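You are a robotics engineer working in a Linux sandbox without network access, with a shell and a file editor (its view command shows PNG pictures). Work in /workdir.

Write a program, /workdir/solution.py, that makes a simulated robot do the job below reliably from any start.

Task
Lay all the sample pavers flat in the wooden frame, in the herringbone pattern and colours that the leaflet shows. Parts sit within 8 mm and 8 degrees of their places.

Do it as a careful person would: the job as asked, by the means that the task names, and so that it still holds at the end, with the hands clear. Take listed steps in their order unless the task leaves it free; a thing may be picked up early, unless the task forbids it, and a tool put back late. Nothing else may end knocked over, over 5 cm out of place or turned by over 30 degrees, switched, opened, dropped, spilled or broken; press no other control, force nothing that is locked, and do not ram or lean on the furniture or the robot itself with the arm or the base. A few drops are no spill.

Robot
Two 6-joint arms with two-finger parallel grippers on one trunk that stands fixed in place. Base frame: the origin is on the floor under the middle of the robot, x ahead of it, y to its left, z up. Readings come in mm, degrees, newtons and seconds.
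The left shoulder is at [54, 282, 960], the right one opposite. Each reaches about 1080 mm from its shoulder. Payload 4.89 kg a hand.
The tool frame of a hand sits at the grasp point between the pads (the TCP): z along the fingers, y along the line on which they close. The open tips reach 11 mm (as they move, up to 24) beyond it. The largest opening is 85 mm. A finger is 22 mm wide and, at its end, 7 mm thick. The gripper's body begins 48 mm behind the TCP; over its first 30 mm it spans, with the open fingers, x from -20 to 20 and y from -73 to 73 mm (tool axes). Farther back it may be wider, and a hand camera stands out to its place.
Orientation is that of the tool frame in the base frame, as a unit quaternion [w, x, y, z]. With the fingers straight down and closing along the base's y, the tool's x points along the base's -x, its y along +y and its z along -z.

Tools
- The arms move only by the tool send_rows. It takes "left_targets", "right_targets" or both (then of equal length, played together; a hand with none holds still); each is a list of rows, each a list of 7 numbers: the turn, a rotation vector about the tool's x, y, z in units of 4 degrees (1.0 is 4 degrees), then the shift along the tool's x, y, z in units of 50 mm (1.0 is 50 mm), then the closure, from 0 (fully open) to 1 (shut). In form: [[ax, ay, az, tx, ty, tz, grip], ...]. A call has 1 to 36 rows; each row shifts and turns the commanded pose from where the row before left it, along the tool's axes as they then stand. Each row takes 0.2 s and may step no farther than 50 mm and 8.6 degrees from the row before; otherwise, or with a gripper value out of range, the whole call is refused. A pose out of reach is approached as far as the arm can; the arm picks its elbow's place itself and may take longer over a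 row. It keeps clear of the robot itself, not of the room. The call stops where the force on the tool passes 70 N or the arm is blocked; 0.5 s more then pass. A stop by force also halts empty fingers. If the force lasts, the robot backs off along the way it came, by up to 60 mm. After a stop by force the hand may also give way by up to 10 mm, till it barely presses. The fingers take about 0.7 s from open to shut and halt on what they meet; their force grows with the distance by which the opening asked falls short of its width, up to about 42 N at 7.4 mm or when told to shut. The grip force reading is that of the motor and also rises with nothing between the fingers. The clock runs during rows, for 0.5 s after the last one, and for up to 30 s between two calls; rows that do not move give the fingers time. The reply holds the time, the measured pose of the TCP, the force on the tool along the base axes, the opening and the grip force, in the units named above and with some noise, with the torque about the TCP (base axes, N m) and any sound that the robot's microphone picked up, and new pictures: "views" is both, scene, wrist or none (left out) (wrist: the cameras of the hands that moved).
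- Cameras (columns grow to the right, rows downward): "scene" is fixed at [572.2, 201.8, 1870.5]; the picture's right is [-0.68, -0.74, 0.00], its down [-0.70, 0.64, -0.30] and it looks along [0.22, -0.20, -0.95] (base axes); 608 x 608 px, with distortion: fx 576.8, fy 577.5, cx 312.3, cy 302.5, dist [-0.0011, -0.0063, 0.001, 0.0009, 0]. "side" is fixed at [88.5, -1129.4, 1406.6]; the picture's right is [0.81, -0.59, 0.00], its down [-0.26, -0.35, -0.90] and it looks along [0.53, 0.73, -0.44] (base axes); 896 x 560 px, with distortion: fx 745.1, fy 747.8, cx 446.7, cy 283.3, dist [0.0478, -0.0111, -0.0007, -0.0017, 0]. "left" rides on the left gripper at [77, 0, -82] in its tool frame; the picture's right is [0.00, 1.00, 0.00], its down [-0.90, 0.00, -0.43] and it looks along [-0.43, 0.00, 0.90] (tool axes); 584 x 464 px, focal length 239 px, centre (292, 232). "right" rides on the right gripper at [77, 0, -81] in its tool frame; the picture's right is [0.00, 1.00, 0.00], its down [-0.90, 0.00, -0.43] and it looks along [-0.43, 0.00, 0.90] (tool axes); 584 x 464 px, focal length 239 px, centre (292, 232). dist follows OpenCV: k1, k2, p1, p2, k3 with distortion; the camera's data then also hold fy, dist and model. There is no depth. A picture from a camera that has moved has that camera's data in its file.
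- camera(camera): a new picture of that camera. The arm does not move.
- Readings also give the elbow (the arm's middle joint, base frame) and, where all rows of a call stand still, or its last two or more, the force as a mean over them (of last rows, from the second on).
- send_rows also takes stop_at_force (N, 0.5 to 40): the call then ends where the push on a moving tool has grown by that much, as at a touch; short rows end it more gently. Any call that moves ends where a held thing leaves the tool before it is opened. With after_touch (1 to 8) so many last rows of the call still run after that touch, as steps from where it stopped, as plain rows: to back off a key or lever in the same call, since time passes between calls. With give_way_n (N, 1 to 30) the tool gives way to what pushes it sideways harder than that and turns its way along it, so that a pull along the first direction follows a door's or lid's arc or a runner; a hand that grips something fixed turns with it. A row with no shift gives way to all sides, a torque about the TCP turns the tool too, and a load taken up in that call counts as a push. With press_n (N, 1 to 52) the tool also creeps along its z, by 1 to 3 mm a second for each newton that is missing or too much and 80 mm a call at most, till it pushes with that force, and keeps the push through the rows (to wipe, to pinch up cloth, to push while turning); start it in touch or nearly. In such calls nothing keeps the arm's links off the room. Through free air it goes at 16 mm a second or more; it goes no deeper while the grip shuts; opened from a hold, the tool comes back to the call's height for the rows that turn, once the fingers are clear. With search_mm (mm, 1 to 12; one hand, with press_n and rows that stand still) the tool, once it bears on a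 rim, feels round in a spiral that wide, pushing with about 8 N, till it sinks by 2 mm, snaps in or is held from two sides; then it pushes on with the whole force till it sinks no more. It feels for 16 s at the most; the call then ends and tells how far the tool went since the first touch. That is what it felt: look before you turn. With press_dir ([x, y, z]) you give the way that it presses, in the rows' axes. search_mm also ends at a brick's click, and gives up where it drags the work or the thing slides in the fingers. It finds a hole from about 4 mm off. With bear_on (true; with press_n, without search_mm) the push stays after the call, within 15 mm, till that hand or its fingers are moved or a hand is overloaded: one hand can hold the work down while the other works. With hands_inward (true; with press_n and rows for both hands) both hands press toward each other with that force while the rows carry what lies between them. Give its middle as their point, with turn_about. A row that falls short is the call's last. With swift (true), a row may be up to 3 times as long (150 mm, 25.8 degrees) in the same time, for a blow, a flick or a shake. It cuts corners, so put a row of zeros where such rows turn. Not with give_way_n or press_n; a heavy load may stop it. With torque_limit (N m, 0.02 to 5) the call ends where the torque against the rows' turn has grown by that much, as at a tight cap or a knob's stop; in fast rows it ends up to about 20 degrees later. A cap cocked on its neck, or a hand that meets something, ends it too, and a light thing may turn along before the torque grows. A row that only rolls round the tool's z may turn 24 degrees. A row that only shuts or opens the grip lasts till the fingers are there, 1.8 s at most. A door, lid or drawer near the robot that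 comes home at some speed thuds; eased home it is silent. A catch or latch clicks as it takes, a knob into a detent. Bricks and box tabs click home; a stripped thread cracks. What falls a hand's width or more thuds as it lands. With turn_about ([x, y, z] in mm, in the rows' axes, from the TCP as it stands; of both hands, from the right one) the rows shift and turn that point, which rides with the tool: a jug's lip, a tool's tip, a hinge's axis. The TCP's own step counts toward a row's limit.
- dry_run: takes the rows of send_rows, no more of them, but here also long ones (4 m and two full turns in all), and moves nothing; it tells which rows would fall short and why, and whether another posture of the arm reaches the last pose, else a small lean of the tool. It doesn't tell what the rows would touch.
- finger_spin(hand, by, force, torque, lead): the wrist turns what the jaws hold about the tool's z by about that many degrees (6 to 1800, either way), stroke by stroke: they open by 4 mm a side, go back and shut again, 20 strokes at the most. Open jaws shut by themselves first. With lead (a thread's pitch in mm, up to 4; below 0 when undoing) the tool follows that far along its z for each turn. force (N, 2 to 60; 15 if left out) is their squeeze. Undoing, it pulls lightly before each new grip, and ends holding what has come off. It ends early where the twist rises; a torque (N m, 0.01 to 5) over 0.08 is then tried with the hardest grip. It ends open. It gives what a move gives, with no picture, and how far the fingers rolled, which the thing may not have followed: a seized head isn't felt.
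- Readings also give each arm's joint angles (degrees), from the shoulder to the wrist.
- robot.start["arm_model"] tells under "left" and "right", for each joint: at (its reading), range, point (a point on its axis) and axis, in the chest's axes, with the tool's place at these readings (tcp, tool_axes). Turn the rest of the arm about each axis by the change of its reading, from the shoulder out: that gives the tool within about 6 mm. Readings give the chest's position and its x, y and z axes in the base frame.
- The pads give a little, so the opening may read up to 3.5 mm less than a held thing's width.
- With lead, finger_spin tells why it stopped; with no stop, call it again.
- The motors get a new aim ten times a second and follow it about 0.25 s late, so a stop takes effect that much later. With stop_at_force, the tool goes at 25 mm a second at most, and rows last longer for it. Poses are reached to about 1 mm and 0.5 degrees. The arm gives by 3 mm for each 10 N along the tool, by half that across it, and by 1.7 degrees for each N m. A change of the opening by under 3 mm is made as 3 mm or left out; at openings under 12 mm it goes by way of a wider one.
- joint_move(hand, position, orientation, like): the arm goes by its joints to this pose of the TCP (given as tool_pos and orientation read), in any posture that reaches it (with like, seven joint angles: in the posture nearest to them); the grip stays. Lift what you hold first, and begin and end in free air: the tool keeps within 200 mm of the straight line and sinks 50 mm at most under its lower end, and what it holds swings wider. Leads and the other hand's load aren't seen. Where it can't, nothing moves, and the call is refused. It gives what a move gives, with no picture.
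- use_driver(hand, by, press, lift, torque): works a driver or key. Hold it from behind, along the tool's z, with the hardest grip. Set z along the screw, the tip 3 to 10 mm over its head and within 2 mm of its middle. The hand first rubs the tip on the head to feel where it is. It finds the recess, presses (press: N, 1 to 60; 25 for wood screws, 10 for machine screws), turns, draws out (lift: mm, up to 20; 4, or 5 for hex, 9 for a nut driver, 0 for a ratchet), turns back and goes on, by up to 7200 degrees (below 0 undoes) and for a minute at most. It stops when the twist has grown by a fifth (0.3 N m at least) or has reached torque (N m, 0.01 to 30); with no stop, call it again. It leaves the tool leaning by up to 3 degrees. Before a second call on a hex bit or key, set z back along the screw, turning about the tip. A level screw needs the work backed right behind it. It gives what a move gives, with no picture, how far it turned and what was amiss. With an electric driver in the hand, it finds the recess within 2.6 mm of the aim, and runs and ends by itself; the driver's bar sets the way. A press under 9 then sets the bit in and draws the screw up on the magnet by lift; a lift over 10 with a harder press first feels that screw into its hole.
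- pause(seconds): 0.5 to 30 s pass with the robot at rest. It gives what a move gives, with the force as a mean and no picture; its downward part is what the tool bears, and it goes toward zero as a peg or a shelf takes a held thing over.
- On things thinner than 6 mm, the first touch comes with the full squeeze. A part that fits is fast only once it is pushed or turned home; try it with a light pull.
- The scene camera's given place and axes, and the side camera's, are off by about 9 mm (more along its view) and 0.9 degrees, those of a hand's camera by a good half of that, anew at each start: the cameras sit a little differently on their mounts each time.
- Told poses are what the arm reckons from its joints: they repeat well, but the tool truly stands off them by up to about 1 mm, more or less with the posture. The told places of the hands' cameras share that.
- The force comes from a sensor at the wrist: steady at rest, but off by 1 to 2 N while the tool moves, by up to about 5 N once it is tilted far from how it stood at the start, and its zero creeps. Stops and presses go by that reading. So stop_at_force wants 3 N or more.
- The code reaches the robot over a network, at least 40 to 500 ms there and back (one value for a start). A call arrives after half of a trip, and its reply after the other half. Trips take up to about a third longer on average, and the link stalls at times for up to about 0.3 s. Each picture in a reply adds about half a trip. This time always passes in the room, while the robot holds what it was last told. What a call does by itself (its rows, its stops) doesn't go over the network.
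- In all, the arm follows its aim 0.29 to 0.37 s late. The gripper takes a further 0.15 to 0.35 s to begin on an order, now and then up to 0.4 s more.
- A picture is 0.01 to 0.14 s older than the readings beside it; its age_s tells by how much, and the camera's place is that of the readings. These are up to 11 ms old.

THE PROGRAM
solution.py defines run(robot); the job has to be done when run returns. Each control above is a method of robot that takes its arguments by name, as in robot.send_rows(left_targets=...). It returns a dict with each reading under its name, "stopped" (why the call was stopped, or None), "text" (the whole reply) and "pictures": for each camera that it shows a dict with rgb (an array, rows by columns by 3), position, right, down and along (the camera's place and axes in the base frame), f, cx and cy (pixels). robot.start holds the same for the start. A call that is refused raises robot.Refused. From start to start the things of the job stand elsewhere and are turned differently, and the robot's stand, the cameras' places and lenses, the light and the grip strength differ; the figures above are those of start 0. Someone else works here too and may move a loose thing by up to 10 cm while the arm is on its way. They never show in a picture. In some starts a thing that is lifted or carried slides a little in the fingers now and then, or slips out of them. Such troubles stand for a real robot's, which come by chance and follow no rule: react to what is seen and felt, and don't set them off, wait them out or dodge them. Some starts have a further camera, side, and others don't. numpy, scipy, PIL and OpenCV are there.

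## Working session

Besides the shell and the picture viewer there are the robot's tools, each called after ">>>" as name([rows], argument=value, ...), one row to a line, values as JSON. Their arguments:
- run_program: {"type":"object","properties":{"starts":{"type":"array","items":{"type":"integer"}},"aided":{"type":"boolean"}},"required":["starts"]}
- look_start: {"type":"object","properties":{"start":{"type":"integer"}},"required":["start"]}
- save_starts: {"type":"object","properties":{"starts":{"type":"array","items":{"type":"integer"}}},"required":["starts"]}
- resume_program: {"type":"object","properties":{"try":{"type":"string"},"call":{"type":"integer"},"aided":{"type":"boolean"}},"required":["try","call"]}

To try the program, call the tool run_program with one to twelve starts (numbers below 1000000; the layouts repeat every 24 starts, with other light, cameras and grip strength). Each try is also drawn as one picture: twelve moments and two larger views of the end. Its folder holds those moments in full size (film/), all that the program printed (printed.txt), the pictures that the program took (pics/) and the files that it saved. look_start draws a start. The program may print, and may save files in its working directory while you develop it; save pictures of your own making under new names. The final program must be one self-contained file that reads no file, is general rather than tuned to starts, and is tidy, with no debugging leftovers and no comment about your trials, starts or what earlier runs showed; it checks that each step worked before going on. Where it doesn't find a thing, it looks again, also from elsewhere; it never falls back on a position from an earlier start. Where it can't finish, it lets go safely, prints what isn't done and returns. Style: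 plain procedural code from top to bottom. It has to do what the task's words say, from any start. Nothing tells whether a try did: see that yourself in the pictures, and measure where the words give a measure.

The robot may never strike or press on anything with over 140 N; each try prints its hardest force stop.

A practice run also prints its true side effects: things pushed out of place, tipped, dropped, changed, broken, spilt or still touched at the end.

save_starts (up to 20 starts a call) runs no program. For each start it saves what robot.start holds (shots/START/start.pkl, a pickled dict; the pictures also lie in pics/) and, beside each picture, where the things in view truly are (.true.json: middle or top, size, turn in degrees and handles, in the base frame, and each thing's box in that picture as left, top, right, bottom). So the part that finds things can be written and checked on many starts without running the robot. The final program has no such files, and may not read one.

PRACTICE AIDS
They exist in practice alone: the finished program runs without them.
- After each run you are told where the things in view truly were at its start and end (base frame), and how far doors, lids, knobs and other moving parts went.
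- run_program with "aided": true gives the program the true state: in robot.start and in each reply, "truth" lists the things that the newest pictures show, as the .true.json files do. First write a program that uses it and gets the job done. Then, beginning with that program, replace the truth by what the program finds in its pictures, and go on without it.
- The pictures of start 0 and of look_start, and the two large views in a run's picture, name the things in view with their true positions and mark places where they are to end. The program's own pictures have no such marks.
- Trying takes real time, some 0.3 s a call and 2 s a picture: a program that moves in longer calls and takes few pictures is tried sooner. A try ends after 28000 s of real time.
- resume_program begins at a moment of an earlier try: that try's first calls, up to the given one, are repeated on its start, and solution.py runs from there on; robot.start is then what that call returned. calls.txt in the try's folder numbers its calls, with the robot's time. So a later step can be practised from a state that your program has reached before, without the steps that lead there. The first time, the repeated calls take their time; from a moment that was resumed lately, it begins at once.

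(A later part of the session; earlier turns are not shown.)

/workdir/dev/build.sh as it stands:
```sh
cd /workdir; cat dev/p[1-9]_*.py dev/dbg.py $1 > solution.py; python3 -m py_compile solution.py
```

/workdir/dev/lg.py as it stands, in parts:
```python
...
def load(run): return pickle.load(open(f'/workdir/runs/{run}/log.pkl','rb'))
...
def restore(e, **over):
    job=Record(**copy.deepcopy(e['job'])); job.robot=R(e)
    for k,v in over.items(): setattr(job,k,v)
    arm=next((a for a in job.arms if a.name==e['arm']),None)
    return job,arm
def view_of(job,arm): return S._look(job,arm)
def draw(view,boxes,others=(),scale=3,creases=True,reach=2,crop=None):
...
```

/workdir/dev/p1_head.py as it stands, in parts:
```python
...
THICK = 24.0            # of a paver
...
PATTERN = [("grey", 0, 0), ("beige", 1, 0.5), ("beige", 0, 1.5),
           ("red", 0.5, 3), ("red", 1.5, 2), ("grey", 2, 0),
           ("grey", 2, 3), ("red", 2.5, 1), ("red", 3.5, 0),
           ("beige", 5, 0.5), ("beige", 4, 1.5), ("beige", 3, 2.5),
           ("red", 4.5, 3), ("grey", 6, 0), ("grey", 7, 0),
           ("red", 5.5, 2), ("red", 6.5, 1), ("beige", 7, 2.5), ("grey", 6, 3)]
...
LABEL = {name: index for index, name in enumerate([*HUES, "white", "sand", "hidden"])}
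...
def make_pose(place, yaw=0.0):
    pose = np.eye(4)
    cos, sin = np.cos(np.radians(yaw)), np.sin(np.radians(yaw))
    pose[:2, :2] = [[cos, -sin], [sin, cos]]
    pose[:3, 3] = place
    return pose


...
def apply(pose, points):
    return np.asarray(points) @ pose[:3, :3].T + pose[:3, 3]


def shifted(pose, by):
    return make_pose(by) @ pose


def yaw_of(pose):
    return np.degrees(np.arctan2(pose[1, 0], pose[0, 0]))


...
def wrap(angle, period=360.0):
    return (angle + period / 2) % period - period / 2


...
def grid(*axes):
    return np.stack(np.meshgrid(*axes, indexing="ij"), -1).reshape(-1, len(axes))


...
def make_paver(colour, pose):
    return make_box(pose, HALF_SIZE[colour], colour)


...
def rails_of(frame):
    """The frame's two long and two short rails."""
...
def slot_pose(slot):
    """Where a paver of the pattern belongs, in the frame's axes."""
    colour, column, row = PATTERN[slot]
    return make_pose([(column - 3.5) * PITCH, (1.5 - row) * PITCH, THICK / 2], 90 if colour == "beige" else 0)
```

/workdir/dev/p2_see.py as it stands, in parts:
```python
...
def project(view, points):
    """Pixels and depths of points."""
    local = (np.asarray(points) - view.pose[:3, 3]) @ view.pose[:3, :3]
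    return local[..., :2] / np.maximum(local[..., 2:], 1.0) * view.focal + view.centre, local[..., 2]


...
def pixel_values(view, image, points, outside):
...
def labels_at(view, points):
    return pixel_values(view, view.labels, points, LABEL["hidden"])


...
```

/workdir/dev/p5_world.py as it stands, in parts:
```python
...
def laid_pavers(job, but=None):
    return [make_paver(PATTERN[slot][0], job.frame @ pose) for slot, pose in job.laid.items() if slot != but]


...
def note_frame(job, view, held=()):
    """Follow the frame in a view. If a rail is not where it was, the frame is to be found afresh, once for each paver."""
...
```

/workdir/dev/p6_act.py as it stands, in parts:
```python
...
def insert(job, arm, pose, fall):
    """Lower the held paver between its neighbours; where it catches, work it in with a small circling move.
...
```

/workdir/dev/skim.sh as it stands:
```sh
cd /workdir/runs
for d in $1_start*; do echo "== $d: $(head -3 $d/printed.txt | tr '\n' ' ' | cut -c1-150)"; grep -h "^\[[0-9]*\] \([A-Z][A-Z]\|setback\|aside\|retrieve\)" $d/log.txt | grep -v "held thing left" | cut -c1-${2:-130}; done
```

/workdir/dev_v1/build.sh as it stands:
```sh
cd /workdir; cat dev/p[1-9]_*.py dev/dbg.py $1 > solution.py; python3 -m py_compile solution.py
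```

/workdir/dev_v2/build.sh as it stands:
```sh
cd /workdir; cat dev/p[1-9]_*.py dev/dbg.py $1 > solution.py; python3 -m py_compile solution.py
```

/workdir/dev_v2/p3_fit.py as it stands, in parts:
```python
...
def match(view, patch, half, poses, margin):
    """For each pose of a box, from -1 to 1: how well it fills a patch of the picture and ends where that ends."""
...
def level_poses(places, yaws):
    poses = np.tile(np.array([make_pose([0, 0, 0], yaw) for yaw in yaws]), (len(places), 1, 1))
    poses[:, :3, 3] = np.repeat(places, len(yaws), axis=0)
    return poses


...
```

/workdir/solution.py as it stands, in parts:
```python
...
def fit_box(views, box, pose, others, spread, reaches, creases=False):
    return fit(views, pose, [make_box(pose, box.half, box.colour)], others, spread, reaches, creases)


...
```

```bash
cd /workdir; sh dev/build.sh; cp -r dev dev_v3; grep -c _DROP solution.py
```

```text
0
```

>>> run_program(starts=[65,66,67,68,69,70,71,74], aided=true)

```text
start 65: the program ran to its end; ended at 1110 s after 559 calls; force stops 0; side effects: none; picture: runs/015_start65/film.png
truly, at the start (base frame, mm): grey half paver middle [841.0, 430.0, 752.0], turned -147.0 degrees; beige paver middle [744.0, -543.0, 752.0], turned 53.0 degrees; beige paver middle [714.0, 430.0, 752.0], turned 1.0 degrees; grey half paver middle [771.0, 183.0, 752.0], turned -5.0 degrees; red paver middle [915.0, -419.0, 752.0], turned -104.0 degrees; red paver middle [624.0, 360.0, 752.0], turned 71.0 degrees; red paver middle [846.0, 279.0, 752.0], turned -86.0 degrees; red paver middle [827.0, -303.0, 752.0], turned -146.0 degrees; grey half paver middle [714.0, -309.0, 752.0], turned -94.0 degrees; beige paver middle [945.0, -211.0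, 752.0], turned 63.0 degrees; beige paver middle [773.0, 320.0, 752.0], turned 73.0 degrees; beige paver middle [1036.0, -436.0, 752.0], turned -159.0 degrees; grey half paver middle [955.0, 62.0, 752.0], turned -131.0 degrees; grey half paver middle [916.0, 221.0, 752.0], turned 25.0 degrees; red paver middle [649.0, 209.0, 752.0], turned 110.0 degrees; red paver middle [809.0, -410.0, 752.0], turned 93.0 degrees
truly, at the end (base frame, mm): grey half paver middle [734.0, 12.0, 762.0], turned -180.0 degrees; beige paver middle [838.0, -115.0, 762.0], turned 0.0 degrees; beige paver middle [796.0, -71.0, 762.0], turned 0.0 degrees; grey half paver middle [856.0, 94.0, 762.0], turned 0.0 degrees; red paver middle [819.0, -176.0, 762.0], turned -90.0 degrees; red paver middle [733.0, -88.0, 762.0], turned 90.0 degrees; red paver middle [816.0, -9.0, 762.0], turned 90.0 degrees; red paver middle [732.0, 73.0, 762.0], turned -90.0 degrees; grey half paver middle [859.0, -155.0, 762.0], turned 0.0 degrees; beige paver middle [836.0, 54.0, 762.0], turned 180.0 degrees; beige paver middle [793.0, 95.0, 762.0], turned 0.0 degrees; beige paver middle [753.0, -197.0, 762.0], turned -180.0 degrees; grey half paver middle [732.0, -149.0, 762.0], turned -90.0 degrees; grey half paver middle [857.0, 10.0, 762.0], turned -88.0 degrees; red paver middle [774.0, 33.0, 762.0], turned 90.0 degrees; red paver middle [858.0, -53.0, 762.0], turned -91.0 degrees
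All pavers are laid.
real 1201 cpu 86 robot 1110

start 66: the program ran to its end; ended at 1118 s after 516 calls; force stops 0; side effects: none; picture: runs/015_start66/film.png
truly, at the start (base frame, mm): grey half paver middle [1031.0, 248.0, 752.0], turned -173.0 degrees; beige paver middle [739.0, -305.0, 752.0], turned 142.0 degrees; beige paver middle [811.0, 341.0, 752.0], turned -121.0 degrees; grey half paver middle [644.0, 350.0, 752.0], turned 145.0 degrees; red paver middle [641.0, -191.0, 752.0], turned -101.0 degrees; red paver middle [630.0, 176.0, 752.0], turned -71.0 degrees; red paver middle [771.0, 175.0, 752.0], turned -16.0 degrees; red paver middle [631.0, -57.0, 752.0], turned -180.0 degrees; grey half paver middle [752.0, -510.0, 752.0], turned 98.0 degrees; beige paver middle [908.0, -367.0, 752.0], turned 105.0 degrees; beige paver middle [623.0, 61.0, 752.0], turned -65.0 degrees; beige paver middle [1000.0, -484.0, 752.0], turned -60.0 degrees; grey half paver middle [681.0, 453.0, 752.0], turned -137.0 degrees; grey half paver middle [892.0, 193.0, 752.0], turned -36.0 degrees; red paver middle [675.0, 258.0, 752.0], turned 2.0 degrees; red paver middle [928.0, -276.0, 752.0], turned -176.0 degrees
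truly, at the end (base frame, mm): grey half paver middle [731.0, -150.0, 762.0], turned -180.0 degrees; beige paver middle [795.0, 96.0, 762.0], turned -179.0 degrees; beige paver middle [753.0, -29.0, 762.0], turned 180.0 degrees; grey half paver middle [857.0, 12.0, 762.0], turned 90.0 degrees; red paver middle [775.0, 33.0, 762.0], turned -91.0 degrees; red paver middle [732.0, -90.0, 762.0], turned 90.0 degrees; red paver middle [816.0, -9.0, 762.0], turned 89.0 degrees; red paver middle [733.0, 74.0, 762.0], turned -90.0 degrees; grey half paver middle [859.0, -156.0, 762.0], turned 180.0 degrees; beige paver middle [838.0, -114.0, 762.0], turned -180.0 degrees; beige paver middle [837.0, 54.0, 762.0], turned 0.0 degrees; beige paver middle [754.0, -197.0, 762.0], turned 0.0 degrees; grey half paver middle [733.0, 12.0, 762.0], turned -179.0 degrees; grey half paver middle [857.0, 95.0, 762.0], turned 0.0 degrees; red paver middle [819.0, -175.0, 762.0], turned 90.0 degrees; red paver middle [858.0, -52.0, 762.0], turned -91.0 degrees
All pavers are laid.
real 1189 cpu 84 robot 1118

start 67: the program ran to its end; ended at 920 s after 474 calls; force stops 0; side effects: none; picture: runs/015_start67/film.png
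truly, at the start (base frame, mm): grey half paver middle [899.0, 355.0, 752.0], turned -94.0 degrees; beige paver middle [694.0, -170.0, 752.0], turned -171.0 degrees; beige paver middle [966.0, 227.0, 752.0], turned -69.0 degrees; grey half paver middle [696.0, 402.0, 752.0], turned 83.0 degrees; red paver middle [794.0, -467.0, 752.0], turned 168.0 degrees; red paver middle [687.0, 281.0, 752.0], turned 13.0 degrees; red paver middle [791.0, 537.0, 752.0], turned -105.0 degrees; red paver middle [901.0, -347.0, 752.0], turned 169.0 degrees; grey half paver middle [713.0, -248.0, 752.0], turned -16.0 degrees; beige paver middle [962.0, 75.0, 752.0], turned 73.0 degrees; beige paver middle [828.0, 325.0, 752.0], turned -78.0 degrees; beige paver middle [1009.0, -440.0, 752.0], turned 39.0 degrees; grey half paver middle [1113.0, 366.0, 752.0], turned 7.0 degrees; grey half paver middle [1056.0, 290.0, 752.0], turned 135.0 degrees; red paver middle [660.0, 136.0, 752.0], turned 76.0 degrees; red paver middle [960.0, -226.0, 752.0], turned 92.0 degrees
truly, at the end (base frame, mm): grey half paver middle [858.0, 195.0, 762.0], turned -91.0 degrees; beige paver middle [837.0, 154.0, 762.0], turned -180.0 degrees; beige paver middle [795.0, 196.0, 762.0], turned 0.0 degrees; grey half paver middle [857.0, 113.0, 762.0], turned -1.0 degrees; red paver middle [775.0, -33.0, 762.0], turned -91.0 degrees; red paver middle [733.0, 174.0, 762.0], turned 90.0 degrees; red paver middle [858.0, 50.0, 762.0], turned -90.0 degrees; red paver middle [815.0, 91.0, 762.0], turned -90.0 degrees; grey half paver middle [858.0, -54.0, 762.0], turned 90.0 degrees; beige paver middle [753.0, 70.0, 762.0], turned 1.0 degrees; beige paver middle [838.0, -13.0, 762.0], turned 0.0 degrees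; beige paver middle [754.0, -96.0, 762.0], turned -1.0 degrees; grey half paver middle [732.0, -54.0, 762.0], turned -1.0 degrees; grey half paver middle [733.0, 110.0, 762.0], turned 89.0 degrees; red paver middle [817.0, -75.0, 762.0], turned -90.0 degrees; red paver middle [774.0, 132.0, 762.0], turned 90.0 degrees
All pavers are laid.
real 1029 cpu 58 robot 920

start 68: the program ran to its end; ended at 933 s after 482 calls; force stops 0; side effects: none; picture: runs/015_start68/film.png
truly, at the start (base frame, mm): grey half paver middle [894.0, 119.0, 752.0], turned -40.0 degrees; beige paver middle [668.0, -396.0, 752.0], turned -173.0 degrees; beige paver middle [784.0, 228.0, 752.0], turned 3.0 degrees; grey half paver middle [630.0, 304.0, 752.0], turned -110.0 degrees; red paver middle [808.0, -673.0, 752.0], turned -10.0 degrees; red paver middle [643.0, 42.0, 752.0], turned 83.0 degrees; red paver middle [804.0, 140.0, 752.0], turned -64.0 degrees; red paver middle [751.0, -543.0, 752.0], turned 81.0 degrees; grey half paver middle [1069.0, -390.0, 752.0], turned 155.0 degrees; beige paver middle [963.0, -109.0, 752.0], turned 88.0 degrees; beige paver middle [922.0, 343.0, 752.0], turned 93.0 degrees; beige paver middle [856.0, -478.0, 752.0], turned 20.0 degrees; grey half paver middle [815.0, 303.0, 752.0], turned -153.0 degrees; grey half paver middle [708.0, 354.0, 752.0], turned 169.0 degrees; red paver middle [676.0, 145.0, 752.0], turned 11.0 degrees; red paver middle [631.0, -241.0, 752.0], turned 109.0 degrees
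truly, at the end (base frame, mm): grey half paver middle [857.0, -6.0, 762.0], turned 0.0 degrees; beige paver middle [836.0, -47.0, 762.0], turned -180.0 degrees; beige paver middle [795.0, -4.0, 762.0], turned -1.0 degrees; grey half paver middle [732.0, -89.0, 762.0], turned -89.0 degrees; red paver middle [816.0, -275.0, 762.0], turned 90.0 degrees; red paver middle [858.0, -151.0, 762.0], turned 90.0 degrees; red paver middle [732.0, -27.0, 762.0], turned 91.0 degrees; red paver middle [775.0, -234.0, 762.0], turned -91.0 degrees; grey half paver middle [858.0, -297.0, 762.0], turned 89.0 degrees; beige paver middle [753.0, -296.0, 762.0], turned 0.0 degrees; beige paver middle [754.0, -131.0, 762.0], turned 1.0 degrees; beige paver middle [837.0, -213.0, 762.0], turned -1.0 degrees; grey half paver middle [857.0, -88.0, 762.0], turned -90.0 degrees; grey half paver middle [858.0, -255.0, 762.0], turned -1.0 degrees; red paver middle [733.0, -193.0, 762.0], turned 92.0 degrees; red paver middle [815.0, -109.0, 762.0], turned -90.0 degrees
All pavers are laid.
real 1052 cpu 57 robot 933

start 69: the program ran to its end; ended at 961 s after 447 calls; force stops 0; side effects: none; picture: runs/015_start69/film.png
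truly, at the start (base frame, mm): grey half paver middle [991.0, 142.0, 752.0], turned -76.0 degrees; beige paver middle [963.0, -10.0, 752.0], turned -40.0 degrees; beige paver middle [1015.0, 437.0, 752.0], turned -15.0 degrees; grey half paver middle [650.0, 352.0, 752.0], turned -92.0 degrees; red paver middle [894.0, -326.0, 752.0], turned 121.0 degrees; red paver middle [667.0, 228.0, 752.0], turned 153.0 degrees; red paver middle [643.0, 136.0, 752.0], turned -36.0 degrees; red paver middle [980.0, -174.0, 752.0], turned -109.0 degrees; grey half paver middle [939.0, -413.0, 752.0], turned 161.0 degrees; beige paver middle [875.0, -489.0, 752.0], turned 6.0 degrees; beige paver middle [809.0, 263.0, 752.0], turned 18.0 degrees; beige paver middle [621.0, -66.0, 752.0], turned -59.0 degrees; grey half paver middle [738.0, 447.0, 752.0], turned -50.0 degrees; grey half paver middle [905.0, 195.0, 752.0], turned -49.0 degrees; red paver middle [624.0, 39.0, 752.0], turned 10.0 degrees; red paver middle [694.0, -299.0, 752.0], turned 31.0 degrees
truly, at the end (base frame, mm): grey half paver middle [733.0, -156.0, 762.0], turned -89.0 degrees; beige paver middle [753.0, -196.0, 762.0], turned 1.0 degrees; beige paver middle [755.0, -30.0, 762.0], turned -1.0 degrees; grey half paver middle [857.0, 12.0, 762.0], turned -178.0 degrees; red paver middle [858.0, -51.0, 762.0], turned -91.0 degrees; red paver middle [732.0, -92.0, 762.0], turned -89.0 degrees; red paver middle [774.0, 32.0, 762.0], turned 90.0 degrees; red paver middle [816.0, -175.0, 762.0], turned -90.0 degrees; grey half paver middle [857.0, -195.0, 762.0], turned -90.0 degrees; beige paver middle [795.0, -71.0, 762.0], turned 0.0 degrees; beige paver middle [795.0, 95.0, 762.0], turned 0.0 degrees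; beige paver middle [836.0, 54.0, 762.0], turned 0.0 degrees; grey half paver middle [734.0, 12.0, 762.0], turned -88.0 degrees; grey half paver middle [858.0, 96.0, 762.0], turned 0.0 degrees; red paver middle [733.0, 75.0, 762.0], turned 90.0 degrees; red paver middle [816.0, -8.0, 762.0], turned 90.0 degrees
All pavers are laid.
real 1092 cpu 52 robot 961

start 70: the program ran to its end; ended at 885 s after 430 calls; force stops 0; side effects: none; picture: runs/015_start70/film.png
truly, at the start (base frame, mm): grey half paver middle [997.0, 312.0, 752.0], turned -17.0 degrees; beige paver middle [684.0, -357.0, 752.0], turned -9.0 degrees; beige paver middle [950.0, 157.0, 752.0], turned 96.0 degrees; grey half paver middle [681.0, 390.0, 752.0], turned -113.0 degrees; red paver middle [851.0, -529.0, 752.0], turned 90.0 degrees; red paver middle [646.0, 6.0, 752.0], turned 148.0 degrees; red paver middle [782.0, 348.0, 752.0], turned -98.0 degrees; red paver middle [683.0, -519.0, 752.0], turned 126.0 degrees; grey half paver middle [973.0, -343.0, 752.0], turned 77.0 degrees; beige paver middle [845.0, -286.0, 752.0], turned 172.0 degrees; beige paver middle [711.0, 202.0, 752.0], turned 8.0 degrees; beige paver middle [780.0, -498.0, 752.0], turned 108.0 degrees; grey half paver middle [868.0, 273.0, 752.0], turned -114.0 degrees; grey half paver middle [822.0, 205.0, 752.0], turned 79.0 degrees; red paver middle [686.0, 271.0, 752.0], turned -12.0 degrees; red paver middle [628.0, -240.0, 752.0], turned 93.0 degrees
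truly, at the end (base frame, mm): grey half paver middle [733.0, -155.0, 762.0], turned 1.0 degrees; beige paver middle [837.0, -114.0, 762.0], turned 0.0 degrees; beige paver middle [754.0, -30.0, 762.0], turned -179.0 degrees; grey half paver middle [732.0, 11.0, 762.0], turned -91.0 degrees; red paver middle [858.0, -52.0, 762.0], turned -89.0 degrees; red paver middle [733.0, 74.0, 762.0], turned -90.0 degrees; red paver middle [733.0, -93.0, 762.0], turned -90.0 degrees; red paver middle [816.0, -176.0, 762.0], turned -90.0 degrees; grey half paver middle [857.0, -196.0, 762.0], turned -180.0 degrees; beige paver middle [837.0, 53.0, 762.0], turned -180.0 degrees; beige paver middle [795.0, 95.0, 762.0], turned 0.0 degrees; beige paver middle [794.0, -71.0, 762.0], turned 179.0 degrees; grey half paver middle [857.0, 11.0, 762.0], turned -180.0 degrees; grey half paver middle [857.0, 95.0, 762.0], turned 91.0 degrees; red paver middle [815.0, -9.0, 762.0], turned 90.0 degrees; red paver middle [774.0, 32.0, 762.0], turned 90.0 degrees
All pavers are laid.
real 1038 cpu 48 robot 885

start 71: the program ran to its end; ended at 788 s after 415 calls; force stops 0; side effects: none; picture: runs/015_start71/film.png
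truly, at the start (base frame, mm): grey half paver middle [784.0, 203.0, 752.0], turned 83.0 degrees; beige paver middle [628.0, -186.0, 752.0], turned 159.0 degrees; beige paver middle [886.0, 215.0, 752.0], turned 165.0 degrees; grey half paver middle [666.0, 338.0, 752.0], turned -40.0 degrees; red paver middle [673.0, -300.0, 752.0], turned -152.0 degrees; red paver middle [720.0, 445.0, 752.0], turned -179.0 degrees; red paver middle [884.0, 362.0, 752.0], turned -78.0 degrees; red paver middle [643.0, -434.0, 752.0], turned -4.0 degrees; grey half paver middle [949.0, -96.0, 752.0], turned -168.0 degrees; beige paver middle [946.0, -294.0, 752.0], turned -52.0 degrees; beige paver middle [785.0, 328.0, 752.0], turned -25.0 degrees; beige paver middle [773.0, -353.0, 752.0], turned 124.0 degrees; grey half paver middle [680.0, 195.0, 752.0], turned -153.0 degrees; grey half paver middle [962.0, 10.0, 752.0], turned 93.0 degrees; red paver middle [630.0, 108.0, 752.0], turned -150.0 degrees; red paver middle [878.0, -550.0, 752.0], turned 83.0 degrees
truly, at the end (base frame, mm): grey half paver middle [857.0, 95.0, 762.0], turned 89.0 degrees; beige paver middle [837.0, 54.0, 762.0], turned -180.0 degrees; beige paver middle [794.0, 95.0, 762.0], turned -180.0 degrees; grey half paver middle [732.0, 13.0, 762.0], turned -90.0 degrees; red paver middle [774.0, 33.0, 762.0], turned -90.0 degrees; red paver middle [775.0, -134.0, 762.0], turned -90.0 degrees; red paver middle [816.0, -8.0, 762.0], turned 90.0 degrees; red paver middle [858.0, -49.0, 762.0], turned 91.0 degrees; grey half paver middle [858.0, -195.0, 762.0], turned -90.0 degrees; beige paver middle [838.0, -112.0, 762.0], turned 0.0 degrees; beige paver middle [754.0, -29.0, 762.0], turned 1.0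 degrees; beige paver middle [795.0, -71.0, 762.0], turned 180.0 degrees; grey half paver middle [857.0, 13.0, 762.0], turned -90.0 degrees; grey half paver middle [733.0, -155.0, 762.0], turned 89.0 degrees; red paver middle [733.0, 75.0, 762.0], turned -90.0 degrees; red paver middle [816.0, -174.0, 762.0], turned -89.0 degrees
All pavers are laid.
real 954 cpu 41 robot 788

start 74: the program ran to its end; ended at 1002 s after 491 calls; force stops 0; side effects: none; picture: runs/015_start74/film.png
truly, at the start (base frame, mm): grey half paver middle [1076.0, 406.0, 752.0], turned 96.0 degrees; beige paver middle [643.0, -137.0, 752.0], turned 83.0 degrees; beige paver middle [942.0, 154.0, 752.0], turned -180.0 degrees; grey half paver middle [780.0, 472.0, 752.0], turned 169.0 degrees; red paver middle [914.0, -341.0, 752.0], turned 64.0 degrees; red paver middle [767.0, 238.0, 752.0], turned -3.0 degrees; red paver middle [841.0, 329.0, 752.0], turned 112.0 degrees; red paver middle [1003.0, -288.0, 752.0], turned 86.0 degrees; grey half paver middle [635.0, -440.0, 752.0], turned -138.0 degrees; beige paver middle [977.0, -140.0, 752.0], turned 24.0 degrees; beige paver middle [626.0, 125.0, 752.0], turned -43.0 degrees; beige paver middle [849.0, -255.0, 752.0], turned 5.0 degrees; grey half paver middle [920.0, 233.0, 752.0], turned 30.0 degrees; grey half paver middle [722.0, 375.0, 752.0], turned 47.0 degrees; red paver middle [732.0, 300.0, 752.0], turned 171.0 degrees; red paver middle [740.0, -312.0, 752.0], turned -58.0 degrees
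truly, at the end (base frame, mm): grey half paver middle [733.0, -106.0, 762.0], turned 91.0 degrees; beige paver middle [837.0, 104.0, 762.0], turned 180.0 degrees; beige paver middle [838.0, -63.0, 762.0], turned 179.0 degrees; grey half paver middle [731.0, 60.0, 762.0], turned -180.0 degrees; red paver middle [733.0, -44.0, 762.0], turned 90.0 degrees; red paver middle [774.0, 84.0, 762.0], turned 90.0 degrees; red paver middle [858.0, -2.0, 762.0], turned -90.0 degrees; red paver middle [816.0, -125.0, 762.0], turned 88.0 degrees; grey half paver middle [858.0, -146.0, 762.0], turned -1.0 degrees; beige paver middle [754.0, -146.0, 762.0], turned 0.0 degrees; beige paver middle [794.0, 146.0, 762.0], turned -1.0 degrees; beige paver middle [795.0, -22.0, 762.0], turned 1.0 degrees; grey half paver middle [856.0, 145.0, 762.0], turned 0.0 degrees; grey half paver middle [858.0, 60.0, 762.0], turned -91.0 degrees; red paver middle [733.0, 125.0, 762.0], turned -89.0 degrees; red paver middle [816.0, 41.0, 762.0], turned 90.0 degrees
All pavers are laid.
real 1155 cpu 66 robot 1002
```

```bash
cd /workdir; sh dev/skim.sh 015 100 | grep -v "DROP\|SLID\|SHORT\| MISS"; grep -h survey runs/015*/log.txt | awk '{printf "%s ", $NF}'; grep -h "release 1[268]\|laid 1[268]" runs/015_start65/log.txt runs/015_start66/log.txt | cut -c1-100
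```

```text
== 015_start65: All pavers are laid. real 1201 cpu 86 robot 1110 
[192] CROOKED 8 [2.99, -0.87, -0.58]
[192] retrieve red 8 ('right', [40.75, 20.0, 12.0], [-15.0, 29.0], 0.0, 0.0)
[229] setback a paver slipped out of the fingers
[244] setback a paver slipped out of the fingers
[336] setback a paver slipped out of the fingers
[444] setback a paver slipped out of the fingers
[481] NOTLAID 18
[489] retrieve grey None ('right', [20.0, 20.0, 12.0], [-7.85, 31.35], 15.0, 3.91)
[494] setback the fingers missed a paver
[503] retrieve grey None None
[516] retrieve grey None ('left', [20.0, 20.0, 12.0], [-0.0, 29.0], 0.0, 10.42)
[522] setback the fingers missed a paver
[531] retrieve grey None None
== 015_start66: All pavers are laid. real 1189 cpu 84 robot 1118 
[421] NOTLAID 18
[435] retrieve grey None ('left', [20.0, 20.0, 12.0], [7.85, 31.35], 15.0, 3.21)
[441] setback the fingers missed a paver
[456] retrieve grey None ('right', [20.0, 20.0, 12.0], [-8.62, 28.45], 15.0, 3.4)
[461] setback the fingers missed a paver
[475] retrieve grey None ('left', [20.0, 20.0, 12.0], [-0.0, 29.0], 0.0, 5.7)
[481] setback the fingers missed a paver
[496] retrieve grey None None
== 015_start67: All pavers are laid. real 1029 cpu 58 robot 920 
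[61] setback a paver slipped out of the fingers
[70] retrieve beige None ('left', [40.75, 20.0, 12.0], [-15.0, 22.0], 0.0, 0.0)
[207] setback a paver slipped out of the fingers
[338] setback the fingers missed a paver
== 015_start68: All pavers are laid. real 1052 cpu 57 robot 933 
[77] CATCH 21.72 6 [0.06, 0.53] [0.1, 0.2, -1.1] 40.2
[98] CATCH 18.41 3 [0.47, -0.43] [-0.6, -0.5, -2.0] 40.2
[126] aside grey [20.0, 20.0, 12.0] True [774.2, 133.9, 773.5] 0.04
[283] aside grey [20.0, 20.0, 12.0] True [715.6, 205.9, 776.4] 0.3
[296] setback a paver slipped out of the fingers
[305] retrieve grey None ('right', [20.0, 20.0, 12.0], [-0.0, 22.0], 0.0, 0.8)
[322] CROOKED 13 [3.01, 0.57, -0.43]
[322] retrieve grey 13 ('right', [20.0, 20.0, 12.0], [-0.0, 29.0], 0.0, 0.0)
[383] setback a paver slipped out of the fingers
[403] CATCH 20.92 11 [0.31, 0.34] [1.1, 0.3, -1.6] 40.2
== 015_start69: All pavers are laid. real 1092 cpu 52 robot 961 
[55] setback a paver slipped out of the fingers
[140] setback a paver slipped out of the fingers
== 015_start70: All pavers are laid. real 1038 cpu 48 robot 885 
[218] CATCH 3.47 0 [-0.53, -0.19] [0.1, -0.3, -1.4] 40.0
[384] setback a paver slipped out of the fingers
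== 015_start71: All pavers are laid. real 954 cpu 41 robot 788 
== 015_start74: All pavers are laid. real 1155 cpu 66 robot 1002 
[155] CROOKED 6 [2.95, -0.36, 2.43]
[155] retrieve grey 6 None
[175] retrieve grey None None
[194] retrieve grey None ('left', [20.0, 20.0, 12.0], [-0.0, 22.0], 0.0, 0.0)
[234] setback a paver slipped out of the fingers
[407] CATCH 20.33 12 [0.36, -0.12] [0.2, -1.3, -1.3] 40.0
19 19 19 19 19 19 19 19 [301] release 12 4 [1.51, 0.54, 3.06, -0.0] [0.4, -0.9, -1.4]
[308] laid 12 [0.97, 0.98] 92 [2.17, 0.35, 0.59] moved [0.66, -0.19, 0.59]
[399] release 16 13 [1.51, -0.26, 13.7, -0.22] [0.5, 0.6, -1.6]
[406] laid 16 [0.99, 0.99] 82 [0.79, -0.1, 0.31] moved [-0.72, 0.15, 0.53]
[465] release 18 13 [1.05, -0.13, 12.47, 0.14] [0.2, -0.1, 2.5]
[474] laid 18 [0.35, 0.35] 48 [0.85, -0.96, -1.51] moved [-0.19, -0.83, -1.65]
[477] laid 18 [0.29, 0.35] 48 [1.27, -1.52, -4.61] moved [0.22, -1.39, -4.76]
[479] laid 18 [0.52, 0.52] 33 [-0.78, -0.34, 0.09] moved [-1.82, -0.2, -0.05]
[481] laid 18 [0.27, 0.28] 40 [1.41, -0.18, -0.84] moved [0.36, -0.05, -0.98]
[552] laid 16 [0.34, 0.49] 63 [1.05, 3.0, -0.1] moved [0.28, 3.1, -0.42]
[554] laid 12 [0.57, 0.76] 90 [-2.99, 0.56, 0.08] moved [-5.17, 0.26, -0.51]
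[556] laid 16 [0.48, 0.72] 83 [0.84, 2.76, 0.04] moved [0.07, 2.86, -0.27]
[558] laid 18 [0.63, 0.68] 47 [-6.2, -0.9, 179.9] moved [1.8, 0.16, -0.01]
[254] release 12 4 [1.54, 0.02, 3.93, 0.39] [-0.2, 1.0, -0.7]
[261] laid 12 [0.99, 0.99] 92 [2.57, 0.08, 0.6] moved [1.03, 0.05, 0.21]
[336] release 16 5 [0.86, 0.11, 5.91, 0.23] [0.9, -0.1, -2.0]
[343] laid 16 [1.0, 1.0] 83 [0.35, 0.6, -0.18] moved [-0.51, 0.5, -0.41]
[387] release 18 12 [1.38, -0.13, 12.5, 0.11] [0.6, -0.4, 0.1]
[396] laid 18 [0.27, 0.24] 49 [0.87, -1.09, -1.12] moved [-0.51, -0.96, -1.23]
[399] laid 18 [0.3, 0.3] 47 [0.45, -0.69, 0.52] moved [-0.93, -0.56, 0.41]
[401] laid 18 [0.56, 0.58] 36 [-0.62, 1.62, -0.46] moved [-2.0, 1.75, -0.57]
[409] laid 16 [0.74, 0.61] 61 [1.02, 1.22, -0.35] moved [0.66, 0.62, -0.17]
[411] laid 12 [0.95, 0.94] 80 [2.66, 0.02, 0.16] moved [0.09, -0.05, -0.44]
[415] laid 18 [0.36, 0.19] 39 [-0.4, 2.43, -0.49] moved [0.22, 0.81, -0.03]
[417] laid 18 [0.45, 0.32] 62 [0.57, 1.96, 0.22] moved [1.19, 0.35, 0.68]
[419] laid 18 [0.54, 0.49] 35 [-0.6, 1.65, -0.73] moved [0.02, 0.03, -0.27]
[421] laid 18 [0.32, 0.26] 37 [-0.61, 2.79, -0.75] moved [0.0, 1.17, -0.29]
```

```bash
cd /workdir; sed -n '/plan 18/,$p' runs/015_start65/log.txt | grep -v "\] frame\|\] at" | cut -c1-130 | head -32; cat > dev/t_laid.py <<'E'
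import sys; sys.path.insert(0,'/workdir/dev')
from lg import *
ims=[]
for a in sys.argv[1:]:
    run,n,slot=a.split(':'); slot=int(slot); L=load(run); e=next(e for e in L if e['n']==int(n))
    job,arm=restore(e); v=view_of(job,arm)
    p=make_paver(PATTERN[slot][0], job.frame@job.laid.get(slot,slot_pose(slot)))
    T=[t for t in e['truth'] if np.linalg.norm(np.array(t['centre'])-p.pose[:3,3])<20]; print(p.pose[:3,3].round(1),T)
    im=draw(v,[p],rails_of(job.frame)+laid_pavers(job,but=slot),scale=3,creases=False)
    c=np.int32(project(v,p.pose[:3,3])[0]*3); im=cv2.getRectSubPix(im,(420,420),(float(c[0]),float(c[1])))
    ims.append(im)
cv2.imwrite('v/a.png',np.hstack(ims))
E
python3 dev/t_laid.py 015_start65:474:18 015_start65:479:18 015_start66:396:18 015_start66:401:18
```

```text
[433] plan 18 right grey [954.9, 62.0, 751.8] 48.56 1.0 0.91 [-20.8, 118.2, 0.0]
[436] press -1.64 [-20.8, 118.2, 0.0] [1.3, -2.5, 5.1]
[440] plan 18 left grey [933.8, 179.2, 751.8] 48.66 1.0 0.85 None
[444] STOPPED stopped in row 3 (left hand): the held thing left the tool; the commanded pose is now the measured one
[444] setback a paver slipped out of the fingers
[447] spots grey [(1690, [930.0, 179.0]), (383, [1029.0, 67.0])]
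[453] pose grey 3 0.99 0.87 230 [935.3, 178.0, 751.3] -41.12 0.64
[455] plan 18 left grey [935.1, 178.1, 751.8] 48.79 1.0 0.77 None
[460] held 0.75 0.75 57 [0.35, 0.11, -0.28, 0.06]
[462] held 0.98 0.98 57 [-0.2, -0.0, 0.05, -0.35]
[463] over [0.16, 0.3, 0.37]
[464] down 12.47 13 [-0.24, -0.3] [-0.4, 0.3, 2.8] 40.0
[465] release 18 13 [1.05, -0.13, 12.47, 0.14] [0.2, -0.1, 2.5]
[470] press 0.07 [0.0, 0.0, 0.0] [0.4, 0.4, 0.8]
[474] laid 18 [0.35, 0.35] 48 [0.85, -0.96, -1.51] moved [-0.19, -0.83, -1.65]
[477] laid 18 [0.29, 0.35] 48 [1.27, -1.52, -4.61] moved [0.22, -1.39, -4.76]
[479] laid 18 [0.52, 0.52] 33 [-0.78, -0.34, 0.09] moved [-1.82, -0.2, -0.05]
[481] laid 18 [0.27, 0.28] 40 [1.41, -0.18, -0.84] moved [0.36, -0.05, -0.98]
[481] NOTLAID 18
[483] spots grey [(1686, [734.0, -154.0])]
[489] pose grey 3 0.75 0.56 187 [733.0, -154.1, 766.3] 90.07 12.79
[489] retrieve grey None ('right', [20.0, 20.0, 12.0], [-7.85, 31.35], 15.0, 3.91)
[494] setback the fingers missed a paver
[497] spots grey [(1724, [734.0, -150.0])]
[503] pose grey 3 0.44 0.63 171 [733.7, -149.7, 764.2] 0.58 5.98
[503] retrieve grey None None
[506] press -4.29 [0.0, 25.0, 0.0] [-0.1, -2.4, 5.2]
[510] spots grey [(1779, [734.0, -150.0])]
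[516] pose grey 3 0.42 0.69 178 [734.8, -149.1, 764.7] -89.81 10.42
[516] retrieve grey None ('left', [20.0, 20.0, 12.0], [-0.0, 29.0], 0.0, 10.42)
[520] STOPPED stopped in row 1 (left hand): the held thing left the tool; the commanded pose is now the measured one
[522] setback the fingers missed a paver
[ 732.3 -155.5  761.7] [{'name': 'grey half paver', 'centre': [733.0, -155.0, 762.0], 'size': [40.0, 40.0, 24.0], 'yaw': -90.0, 'tilt': 0, 'foot_top_z': [750.0, 774.0]}]
[ 732.4 -155.1  761.4] [{'name': 'grey half paver', 'centre': [733.0, -155.0, 762.0], 'size': [40.0, 40.0, 24.0], 'yaw': -90.0, 'tilt': 0, 'foot_top_z': [750.0, 774.0]}]
[ 732.6 -154.9  760.5] [{'name': 'grey half paver', 'centre': [733.0, -155.0, 762.0], 'size': [40.0, 40.0, 24.0], 'yaw': 180.0, 'tilt': 0, 'foot_top_z': [750.0, 774.0]}]
[ 732.4 -154.6  760.3] [{'name': 'grey half paver', 'centre': [733.0, -155.0, 762.0], 'size': [40.0, 40.0, 24.0], 'yaw': 180.0, 'tilt': 0, 'foot_top_z': [750.0, 774.0]}]
```

View /workdir/v/a.png

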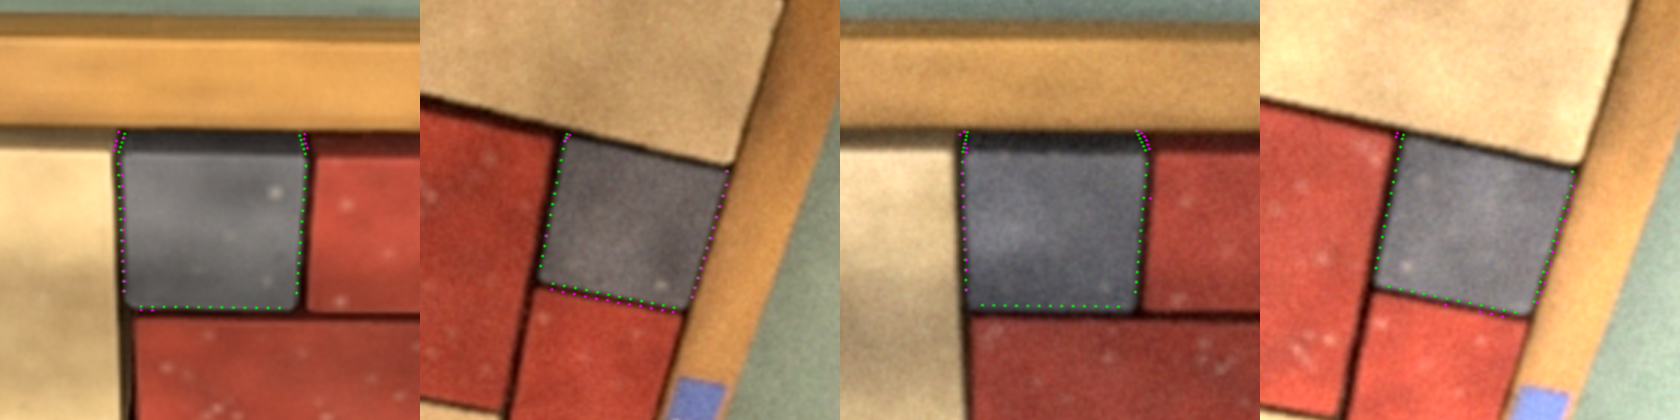

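```bash
cd /workdir; cat > dev/t_laidall.py <<'E'
import sys; sys.path.insert(0,'/workdir/dev')
from lg import *
out=[]
for run in sys.argv[2:]:
    L=load(run)
    for e in L:
        if e['who'] not in('lay','inspect') or not e['truth']: continue
        job,arm=restore(e,sought_at=None)
        if arm.held is not None or not job.unchecked: continue
        v=view_of(job,arm); S.report=lambda *a:None; note_frame(job,v)
        slots=sorted(job.unchecked); place=(job.frame@job.laid[slots[0]])[:3,3]
        for slot in slots:
            paver=make_paver(PATTERN[slot][0], job.frame@job.laid[slot])
            if np.linalg.norm(paver.pose[:3,3]-place)>=70: continue
            T=[t for t in e['truth'] if np.linalg.norm(np.array(t['centre'])-paver.pose[:3,3])<15 and t['name'].startswith(paver.colour)]
            if not T: continue
            t=T[0]; others = rails_of(job.frame) + laid_pavers(job, but=slot) + job.loose
            top = paver.pose @ make_pose([0, 0, THICK / 2])
            spots = apply(top, grid(*np.linspace(-0.6, 0.6, 5) * paver.half[:2, None], [0]))
            col=np.mean(labels_at(v, spots) == LABEL[paver.colour])
            shade = np.median(pixel_values(v, v.channels, spots, 0), axis=1)
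            likeness = np.exp(-np.sum((v.channels - shade) ** 2, axis=2) / (0.3 * np.linalg.norm(shade)) ** 2)
            likeness = np.float32(np.where(v.labels == LABEL["hidden"], 0.5, likeness))
            around = np.arange(-7.0, 8)
            poses = level_poses(top[:3, 3] + grid(around, around, [0]), yaw_of(top) + around[1:-1] * 1.5)
            sc=match(v, likeness, paver.half * [1, 1, 0] - [1.5, 1.5, 0], poses, 1.5); m=poses[sc.argmax()]
            results = [fit_box([v], paver, pose, others, [1, 1, 0, 0, 0, 1.5], (3, 2, 1.5)) for pose in (paver.pose, shifted(m, [0, 0, -THICK / 2]))]
            b=max(results,key=lambda r:r.share)
            er=lambda p:[*(p[:2,3]-t['centre'][:2]),wrap(yaw_of(p)-t['yaw'],90)]
            out.append(dict(run=run,n=e['n'],slot=slot,colour=paver.colour,col=col,score=sc.max(),share=b.share,prior=er(paver.pose),m=er(m),e=er(b.pose),tilt=t['tilt'],z=t['centre'][2],who=e['who']))
pickle.dump(out,open(sys.argv[1],'wb'))
E
cat > dev/t_laidsum.py <<'E'
import pickle,numpy as np
np.set_printoptions(precision=2,suppress=True,linewidth=200)
D=pickle.load(open('/tmp/a.pkl','rb'))+pickle.load(open('/tmp/b.pkl','rb'))
for run in {d['run'] for d in D}:
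    R=[d for d in D if d['run']==run]; off=np.median([d['e'] for d in R],0)*[1,1,0]
    for d in R:
        for k in ('prior','m','e'): d[k]=np.array(d[k])-off
for c in ('grey','red','beige'):
    for name,f in (('good',lambda d:d['share']>0.55),('poor',lambda d:d['share']<=0.55)):
        R=[d for d in D if d['colour']==c and f(d)]
        if not R: continue
        print(c,name,len(R),'score',np.percentile([d['score'] for d in R],[0,2,10,50]),'col',np.percentile([d['col'] for d in R],[0,2]))
        for k in ('prior','m','e'):
            A=np.array([d[k] for d in R]); print('   ',k,'rms',np.sqrt((A**2).mean(0)),'max',abs(A).max(0))
E
(python3 dev/t_laidall.py /tmp/a.pkl 015_start65 015_start66 015_start67 015_start68 014_start13 013_start10 013_start3 & python3 dev/t_laidall.py /tmp/b.pkl 015_start69 015_start70 015_start71 015_start74 014_start15 014_start16 013_start11; wait); python3 dev/t_laidsum.py
```

```text
grey good 142 score [0.69 0.75 0.81 0.9 ] col [0.96 0.99]
    prior rms [0.87 0.71 0.92] max [3.3  2.89 4.3 ]
    m rms [1.37 0.73 1.31] max [3.15 1.95 3.36]
    e rms [0.69 0.58 0.54] max [3.68 2.82 2.66]
grey poor 15 score [0.77 0.77 0.78 0.87] col [1. 1.]
    prior rms [0.81 0.9  0.66] max [1.77 1.51 1.87]
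    m rms [1.53 0.55 1.61] max [2.58 1.1  2.92]
    e rms [1.26 0.78 1.37] max [2.58 1.46 4.59]
red good 167 score [0.67 0.71 0.82 0.88] col [0.84 0.89]
    prior rms [0.51 0.73 0.55] max [3.05 5.71 1.95]
    m rms [0.83 1.32 0.6 ] max [2.76 3.41 1.97]
    e rms [0.36 0.44 0.35] max [1.   2.19 0.72]
red poor 2 score [0.86 0.87 0.87 0.91] col [1. 1.]
    prior rms [2.26 0.45 0.36] max [3.18 0.56 0.37]
    m rms [0.86 0.97 0.36] max [1.18 1.29 0.37]
    e rms [2.39 0.61 1.19] max [3.33 0.83 1.68]
beige good 138 score [0.33 0.39 0.45 0.82] col [1. 1.]
    prior rms [0.59 0.51 0.54] max [1.75 1.72 2.22]
    m rms [1.81 0.56 0.87] max [7.07 2.   3.17]
    e rms [0.51 0.36 0.35] max [1.58 1.18 0.83]
beige poor 1 score [0.84 0.84 0.84 0.84] col [1. 1.]
    prior rms [0.88 0.45 0.59] max [0.88 0.45 0.59]
    m rms [1.12 0.45 0.59] max [1.12 0.45 0.59]
    e rms [0.26 0.08 0.39] max [0.26 0.08 0.39]
```

```bash
cd /workdir; python3 - <<'E'
import pickle,numpy as np
np.set_printoptions(precision=1,suppress=True,linewidth=200)
D=pickle.load(open('/tmp/a.pkl','rb'))+pickle.load(open('/tmp/b.pkl','rb'))
for run in {d['run'] for d in D}:
    R=[d for d in D if d['run']==run]; off=np.median([d['e'] for d in R],0)*[1,1,0]
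    for d in R:
        for k in ('prior','m','e'): d[k]=np.array(d[k])-off
for d in D:
    if d['share']>0.55 and abs(d['e']).max()>1.7 or (d['run'],d['n']) in (('015_start74',155),('015_start65',192),('015_start68',322),('014_start13',136),('014_start16',136),('013_start3',304)): print(d['run'],d['n'],d['slot'],d['who'],'%.2f %.2f'%(d['share'],d['score']),d['prior'],d['m'],d['e'])
E
sed -n '/plan 6/,/plan 7/p' runs/015_start74/log.txt | grep -v "\] frame\|\] at\|held" | cut -c1-120
```

```text
015_start65 192 8 lay 0.96 0.77 [-0.1  0.8  0.9] [-0.1 -0.2  0.9] [-0.4  0.4  0.5]
015_start66 157 6 lay 0.55 0.78 [ 0.8 -0.3 -0.8] [-1.2 -0.3 -2.3] [ 2.5 -0.4  0.6]
015_start68 322 13 lay 0.91 0.92 [-0.1  2.1  0.9] [-0.1 -0.9  0.9] [-0.1 -0.1  0.6]
014_start13 136 5 lay 0.98 0.91 [ 1.5  1.2 -4.3] [ 0.5  0.2 -1.3] [ 0.2 -0.5 -0.5]
013_start10 418 6 inspect 0.71 0.91 [0.3 0.4 0.4] [ 0.3 -0.6  1.9] [-0.2  1.1  2.7]
013_start3 159 6 lay 0.82 0.75 [0.4 0.2 2.1] [-2.6  0.2  0.6] [ 1.8 -0.5  1.2]
013_start3 304 13 lay 0.92 0.90 [0.9 1.1 0.9] [-0.1 -1.9 -0.6] [ 0.7 -0.7 -0.6]
013_start3 421 18 lay 0.62 0.74 [-1.3 -0.1  1.3] [-2.3 -1.1 -0.2] [-3.7 -0.2 -0.8]
013_start3 425 6 inspect 0.81 0.76 [ 2.  -0.5  1.3] [-2.  -0.5  1.3] [ 1.7 -0.4  2.1]
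015_start70 423 16 inspect 0.76 0.86 [-0.2  0.7  0.6] [-1.2  1.7  0.6] [0.1 2.2 0.6]
015_start70 429 18 inspect 0.75 0.95 [0.6 0.2 0.8] [-0.4  0.2 -0.7] [ 0.3  1.8 -0.8]
015_start74 155 6 lay 1.00 0.86 [ 0.9  1.3 -2.5] [-2.1 -0.7 -2.5] [-0.1 -0.7 -0.5]
015_start74 474 18 inspect 0.60 0.88 [-0.   1.3 -0.5] [-1.   0.3  2.5] [ 2.2  2.8 -1. ]
015_start74 490 18 inspect 0.60 0.95 [ 2.6  2.9 -1. ] [-0.4  0.9 -1. ] [ 0.9  2.8 -1. ]
014_start16 136 5 lay 0.96 0.94 [ 0.2  1.7 -2. ] [0.2 0.7 1. ] [ 0.1 -0.3 -0.7]
013_start11 452 6 inspect 0.81 0.83 [ 1.2 -0.3  0.3] [-0.8 -0.3  1.8] [ 2.8 -0.8  0.4]
[138] plan 6 left grey [779.1, 472.6, 752.5] -9.95 1.0 0.87 None
[146] over [-0.46, -0.14, 0.22]
[147] down 12.72 13 [0.04, -0.74] [0.1, -1.0, 0.4] 40.0
[148] release 6 13 [0.94, 0.65, 13.22, 0.35] [0.7, -0.4, -1.2]
[152] press 0.04 [0.0, 0.0, 0.0] [0.5, -0.5, 0.5]
[155] laid 6 [0.51, 1.0] 47 [2.95, -0.36, 2.43] moved [2.01, -1.03, 2.08]
[155] CROOKED 6 [2.95, -0.36, 2.43]
[155] retrieve grey 6 None
[159] press 0.18 [0.53, 4.44, 0.0] [-0.5, -2.1, 3.5]
[163] spots grey [(2706, [586.0, 5.0]), (1671, [733.0, 62.0])]
[169] pose grey 3 -0.06 0.33 237 [564.7, -22.8, 753.2] 0.85 76.91
[175] pose grey 3 0.82 0.69 186 [732.0, 63.0, 763.8] 91.09 6.0
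[175] retrieve grey None None
[178] press -3.68 [-0.0, -25.0, 0.0] [0.4, 3.2, 6.0]
[182] spots grey [(2495, [586.0, -20.0]), (1764, [734.0, 42.0])]
[188] pose grey 3 0.03 0.25 237 [566.7, -56.3, 752.6] 91.28 87.59
[194] pose grey 3 0.89 0.93 222 [734.1, 41.7, 761.9] 92.49 1.67
[194] retrieve grey None ('left', [20.0, 20.0, 12.0], [-0.0, 22.0], 0.0, 0.0)
[202] over [-0.35, -0.41, 0.14]
[203] down 11.54 12 [-0.05, -1.01] [0.2, -1.4, 3.9] 40.0
[204] release 6 12 [1.49, -0.42, 11.54, 0.18] [0.4, -2.4, 2.5]
[208] press 0.15 [0.0, 0.0, 0.0] [-0.2, -0.3, 1.5]
[211] laid 6 [1.0, 1.0] 47 [2.86, -1.42, -0.11] moved [1.37, -1.01, -0.29]
[214] plan 7 right red [740.1, -311.0, 752.5] 122.13 1.0 1.0 None
```

```bash
cd /workdir; cat dev/t_locall.py dev/t_loc.py
```

```text
import sys; sys.path.insert(0,'/workdir/dev')
from t_loc import *
import io,contextlib,time
for run in sys.argv[1:]:
    L=load(run); seen=[]
    for i,e in enumerate(L):
        if 'locate' not in e: continue
        k,colour,spot=e['locate']; t=truth_near(L,i,colour,spot)
        if t is None or np.linalg.norm(np.array(t['centre'])-spot)>45 or seen.count(t['centre'])>=2: continue
        seen.append(t['centre'])
        job,views,colour,spot=case(L,i)
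        S._OUT=io.StringIO(); pose=pose_in(job,views,colour,spot); txt=S._OUT.getvalue().split()
        err=None if pose is None else (np.round(pose[:3,3]-t['centre'],1).tolist(),round(tilt_of(pose)-min(t['tilt'],180-t['tilt']),1))
        bad=pose is None or np.abs(err[0]).max()>2.2 or abs(err[1])>4
        if bad or os.environ.get('ALL'): print(run,e['n'],colour,txt[4:7],t['centre'],t['tilt'],err)
    print(run,len(seen),'cases')
import sys; sys.path.insert(0,'/workdir/dev')
from lg import *
def case(L,i):
    k,colour,spot=L[i]['locate']
    job,arm=restore(L[i]); views=[]
    for e in L[i-k+1:i+1]:
        j,a=restore(e); views.append(view_of(j,a))
    for v in views: note_pavers(job,v,take_new=False)
    return job,views,colour,spot
def truth_near(L,i,colour,spot):
    T=[t for t in (L[i]['truth'] or []) if t['name'].startswith(colour)]
    job=L[i]['job']; known=[p.pose[:3,3] for p in job['loose']]+[(job['frame']@p)[:3,3] for p in job['laid'].values()]
    T=[t for t in T if min(np.linalg.norm(np.array(t['centre'])-k) for k in known)>9]
    return min(T,key=lambda t:np.linalg.norm(np.array(t['centre'])-spot),default=None)
if __name__=='__main__':
    rows=[]
    for arg in sys.argv[1:]:
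        run,n=arg.split(':'); L=load(run); i=next(i for i,e in enumerate(L) if e['n']==int(n))
        job,views,colour,spot=case(L,i); t=truth_near(L,i,colour,spot); print(t)
        pose=pose_in(job,views,colour,spot)
        c=np.array(t['centre']) if t else spot
        row=[]
        for v in views:
            p=project(v,c)[0].astype(int); lo=np.clip(p-110,0,[584-220,464-220])
            im=draw(v,[make_paver(colour,pose)] if pose is not None else [],low_things(job),scale=1)
            ev=np.uint8(evidence_of(job,v,colour)*255)[...,None].repeat(3,2)
            row+=[x[lo[1]:lo[1]+220,lo[0]:lo[0]+220] for x in (im,ev)]
        rows.append(np.hstack(row))
    cv2.imwrite('v/a.png',np.vstack(rows))
```

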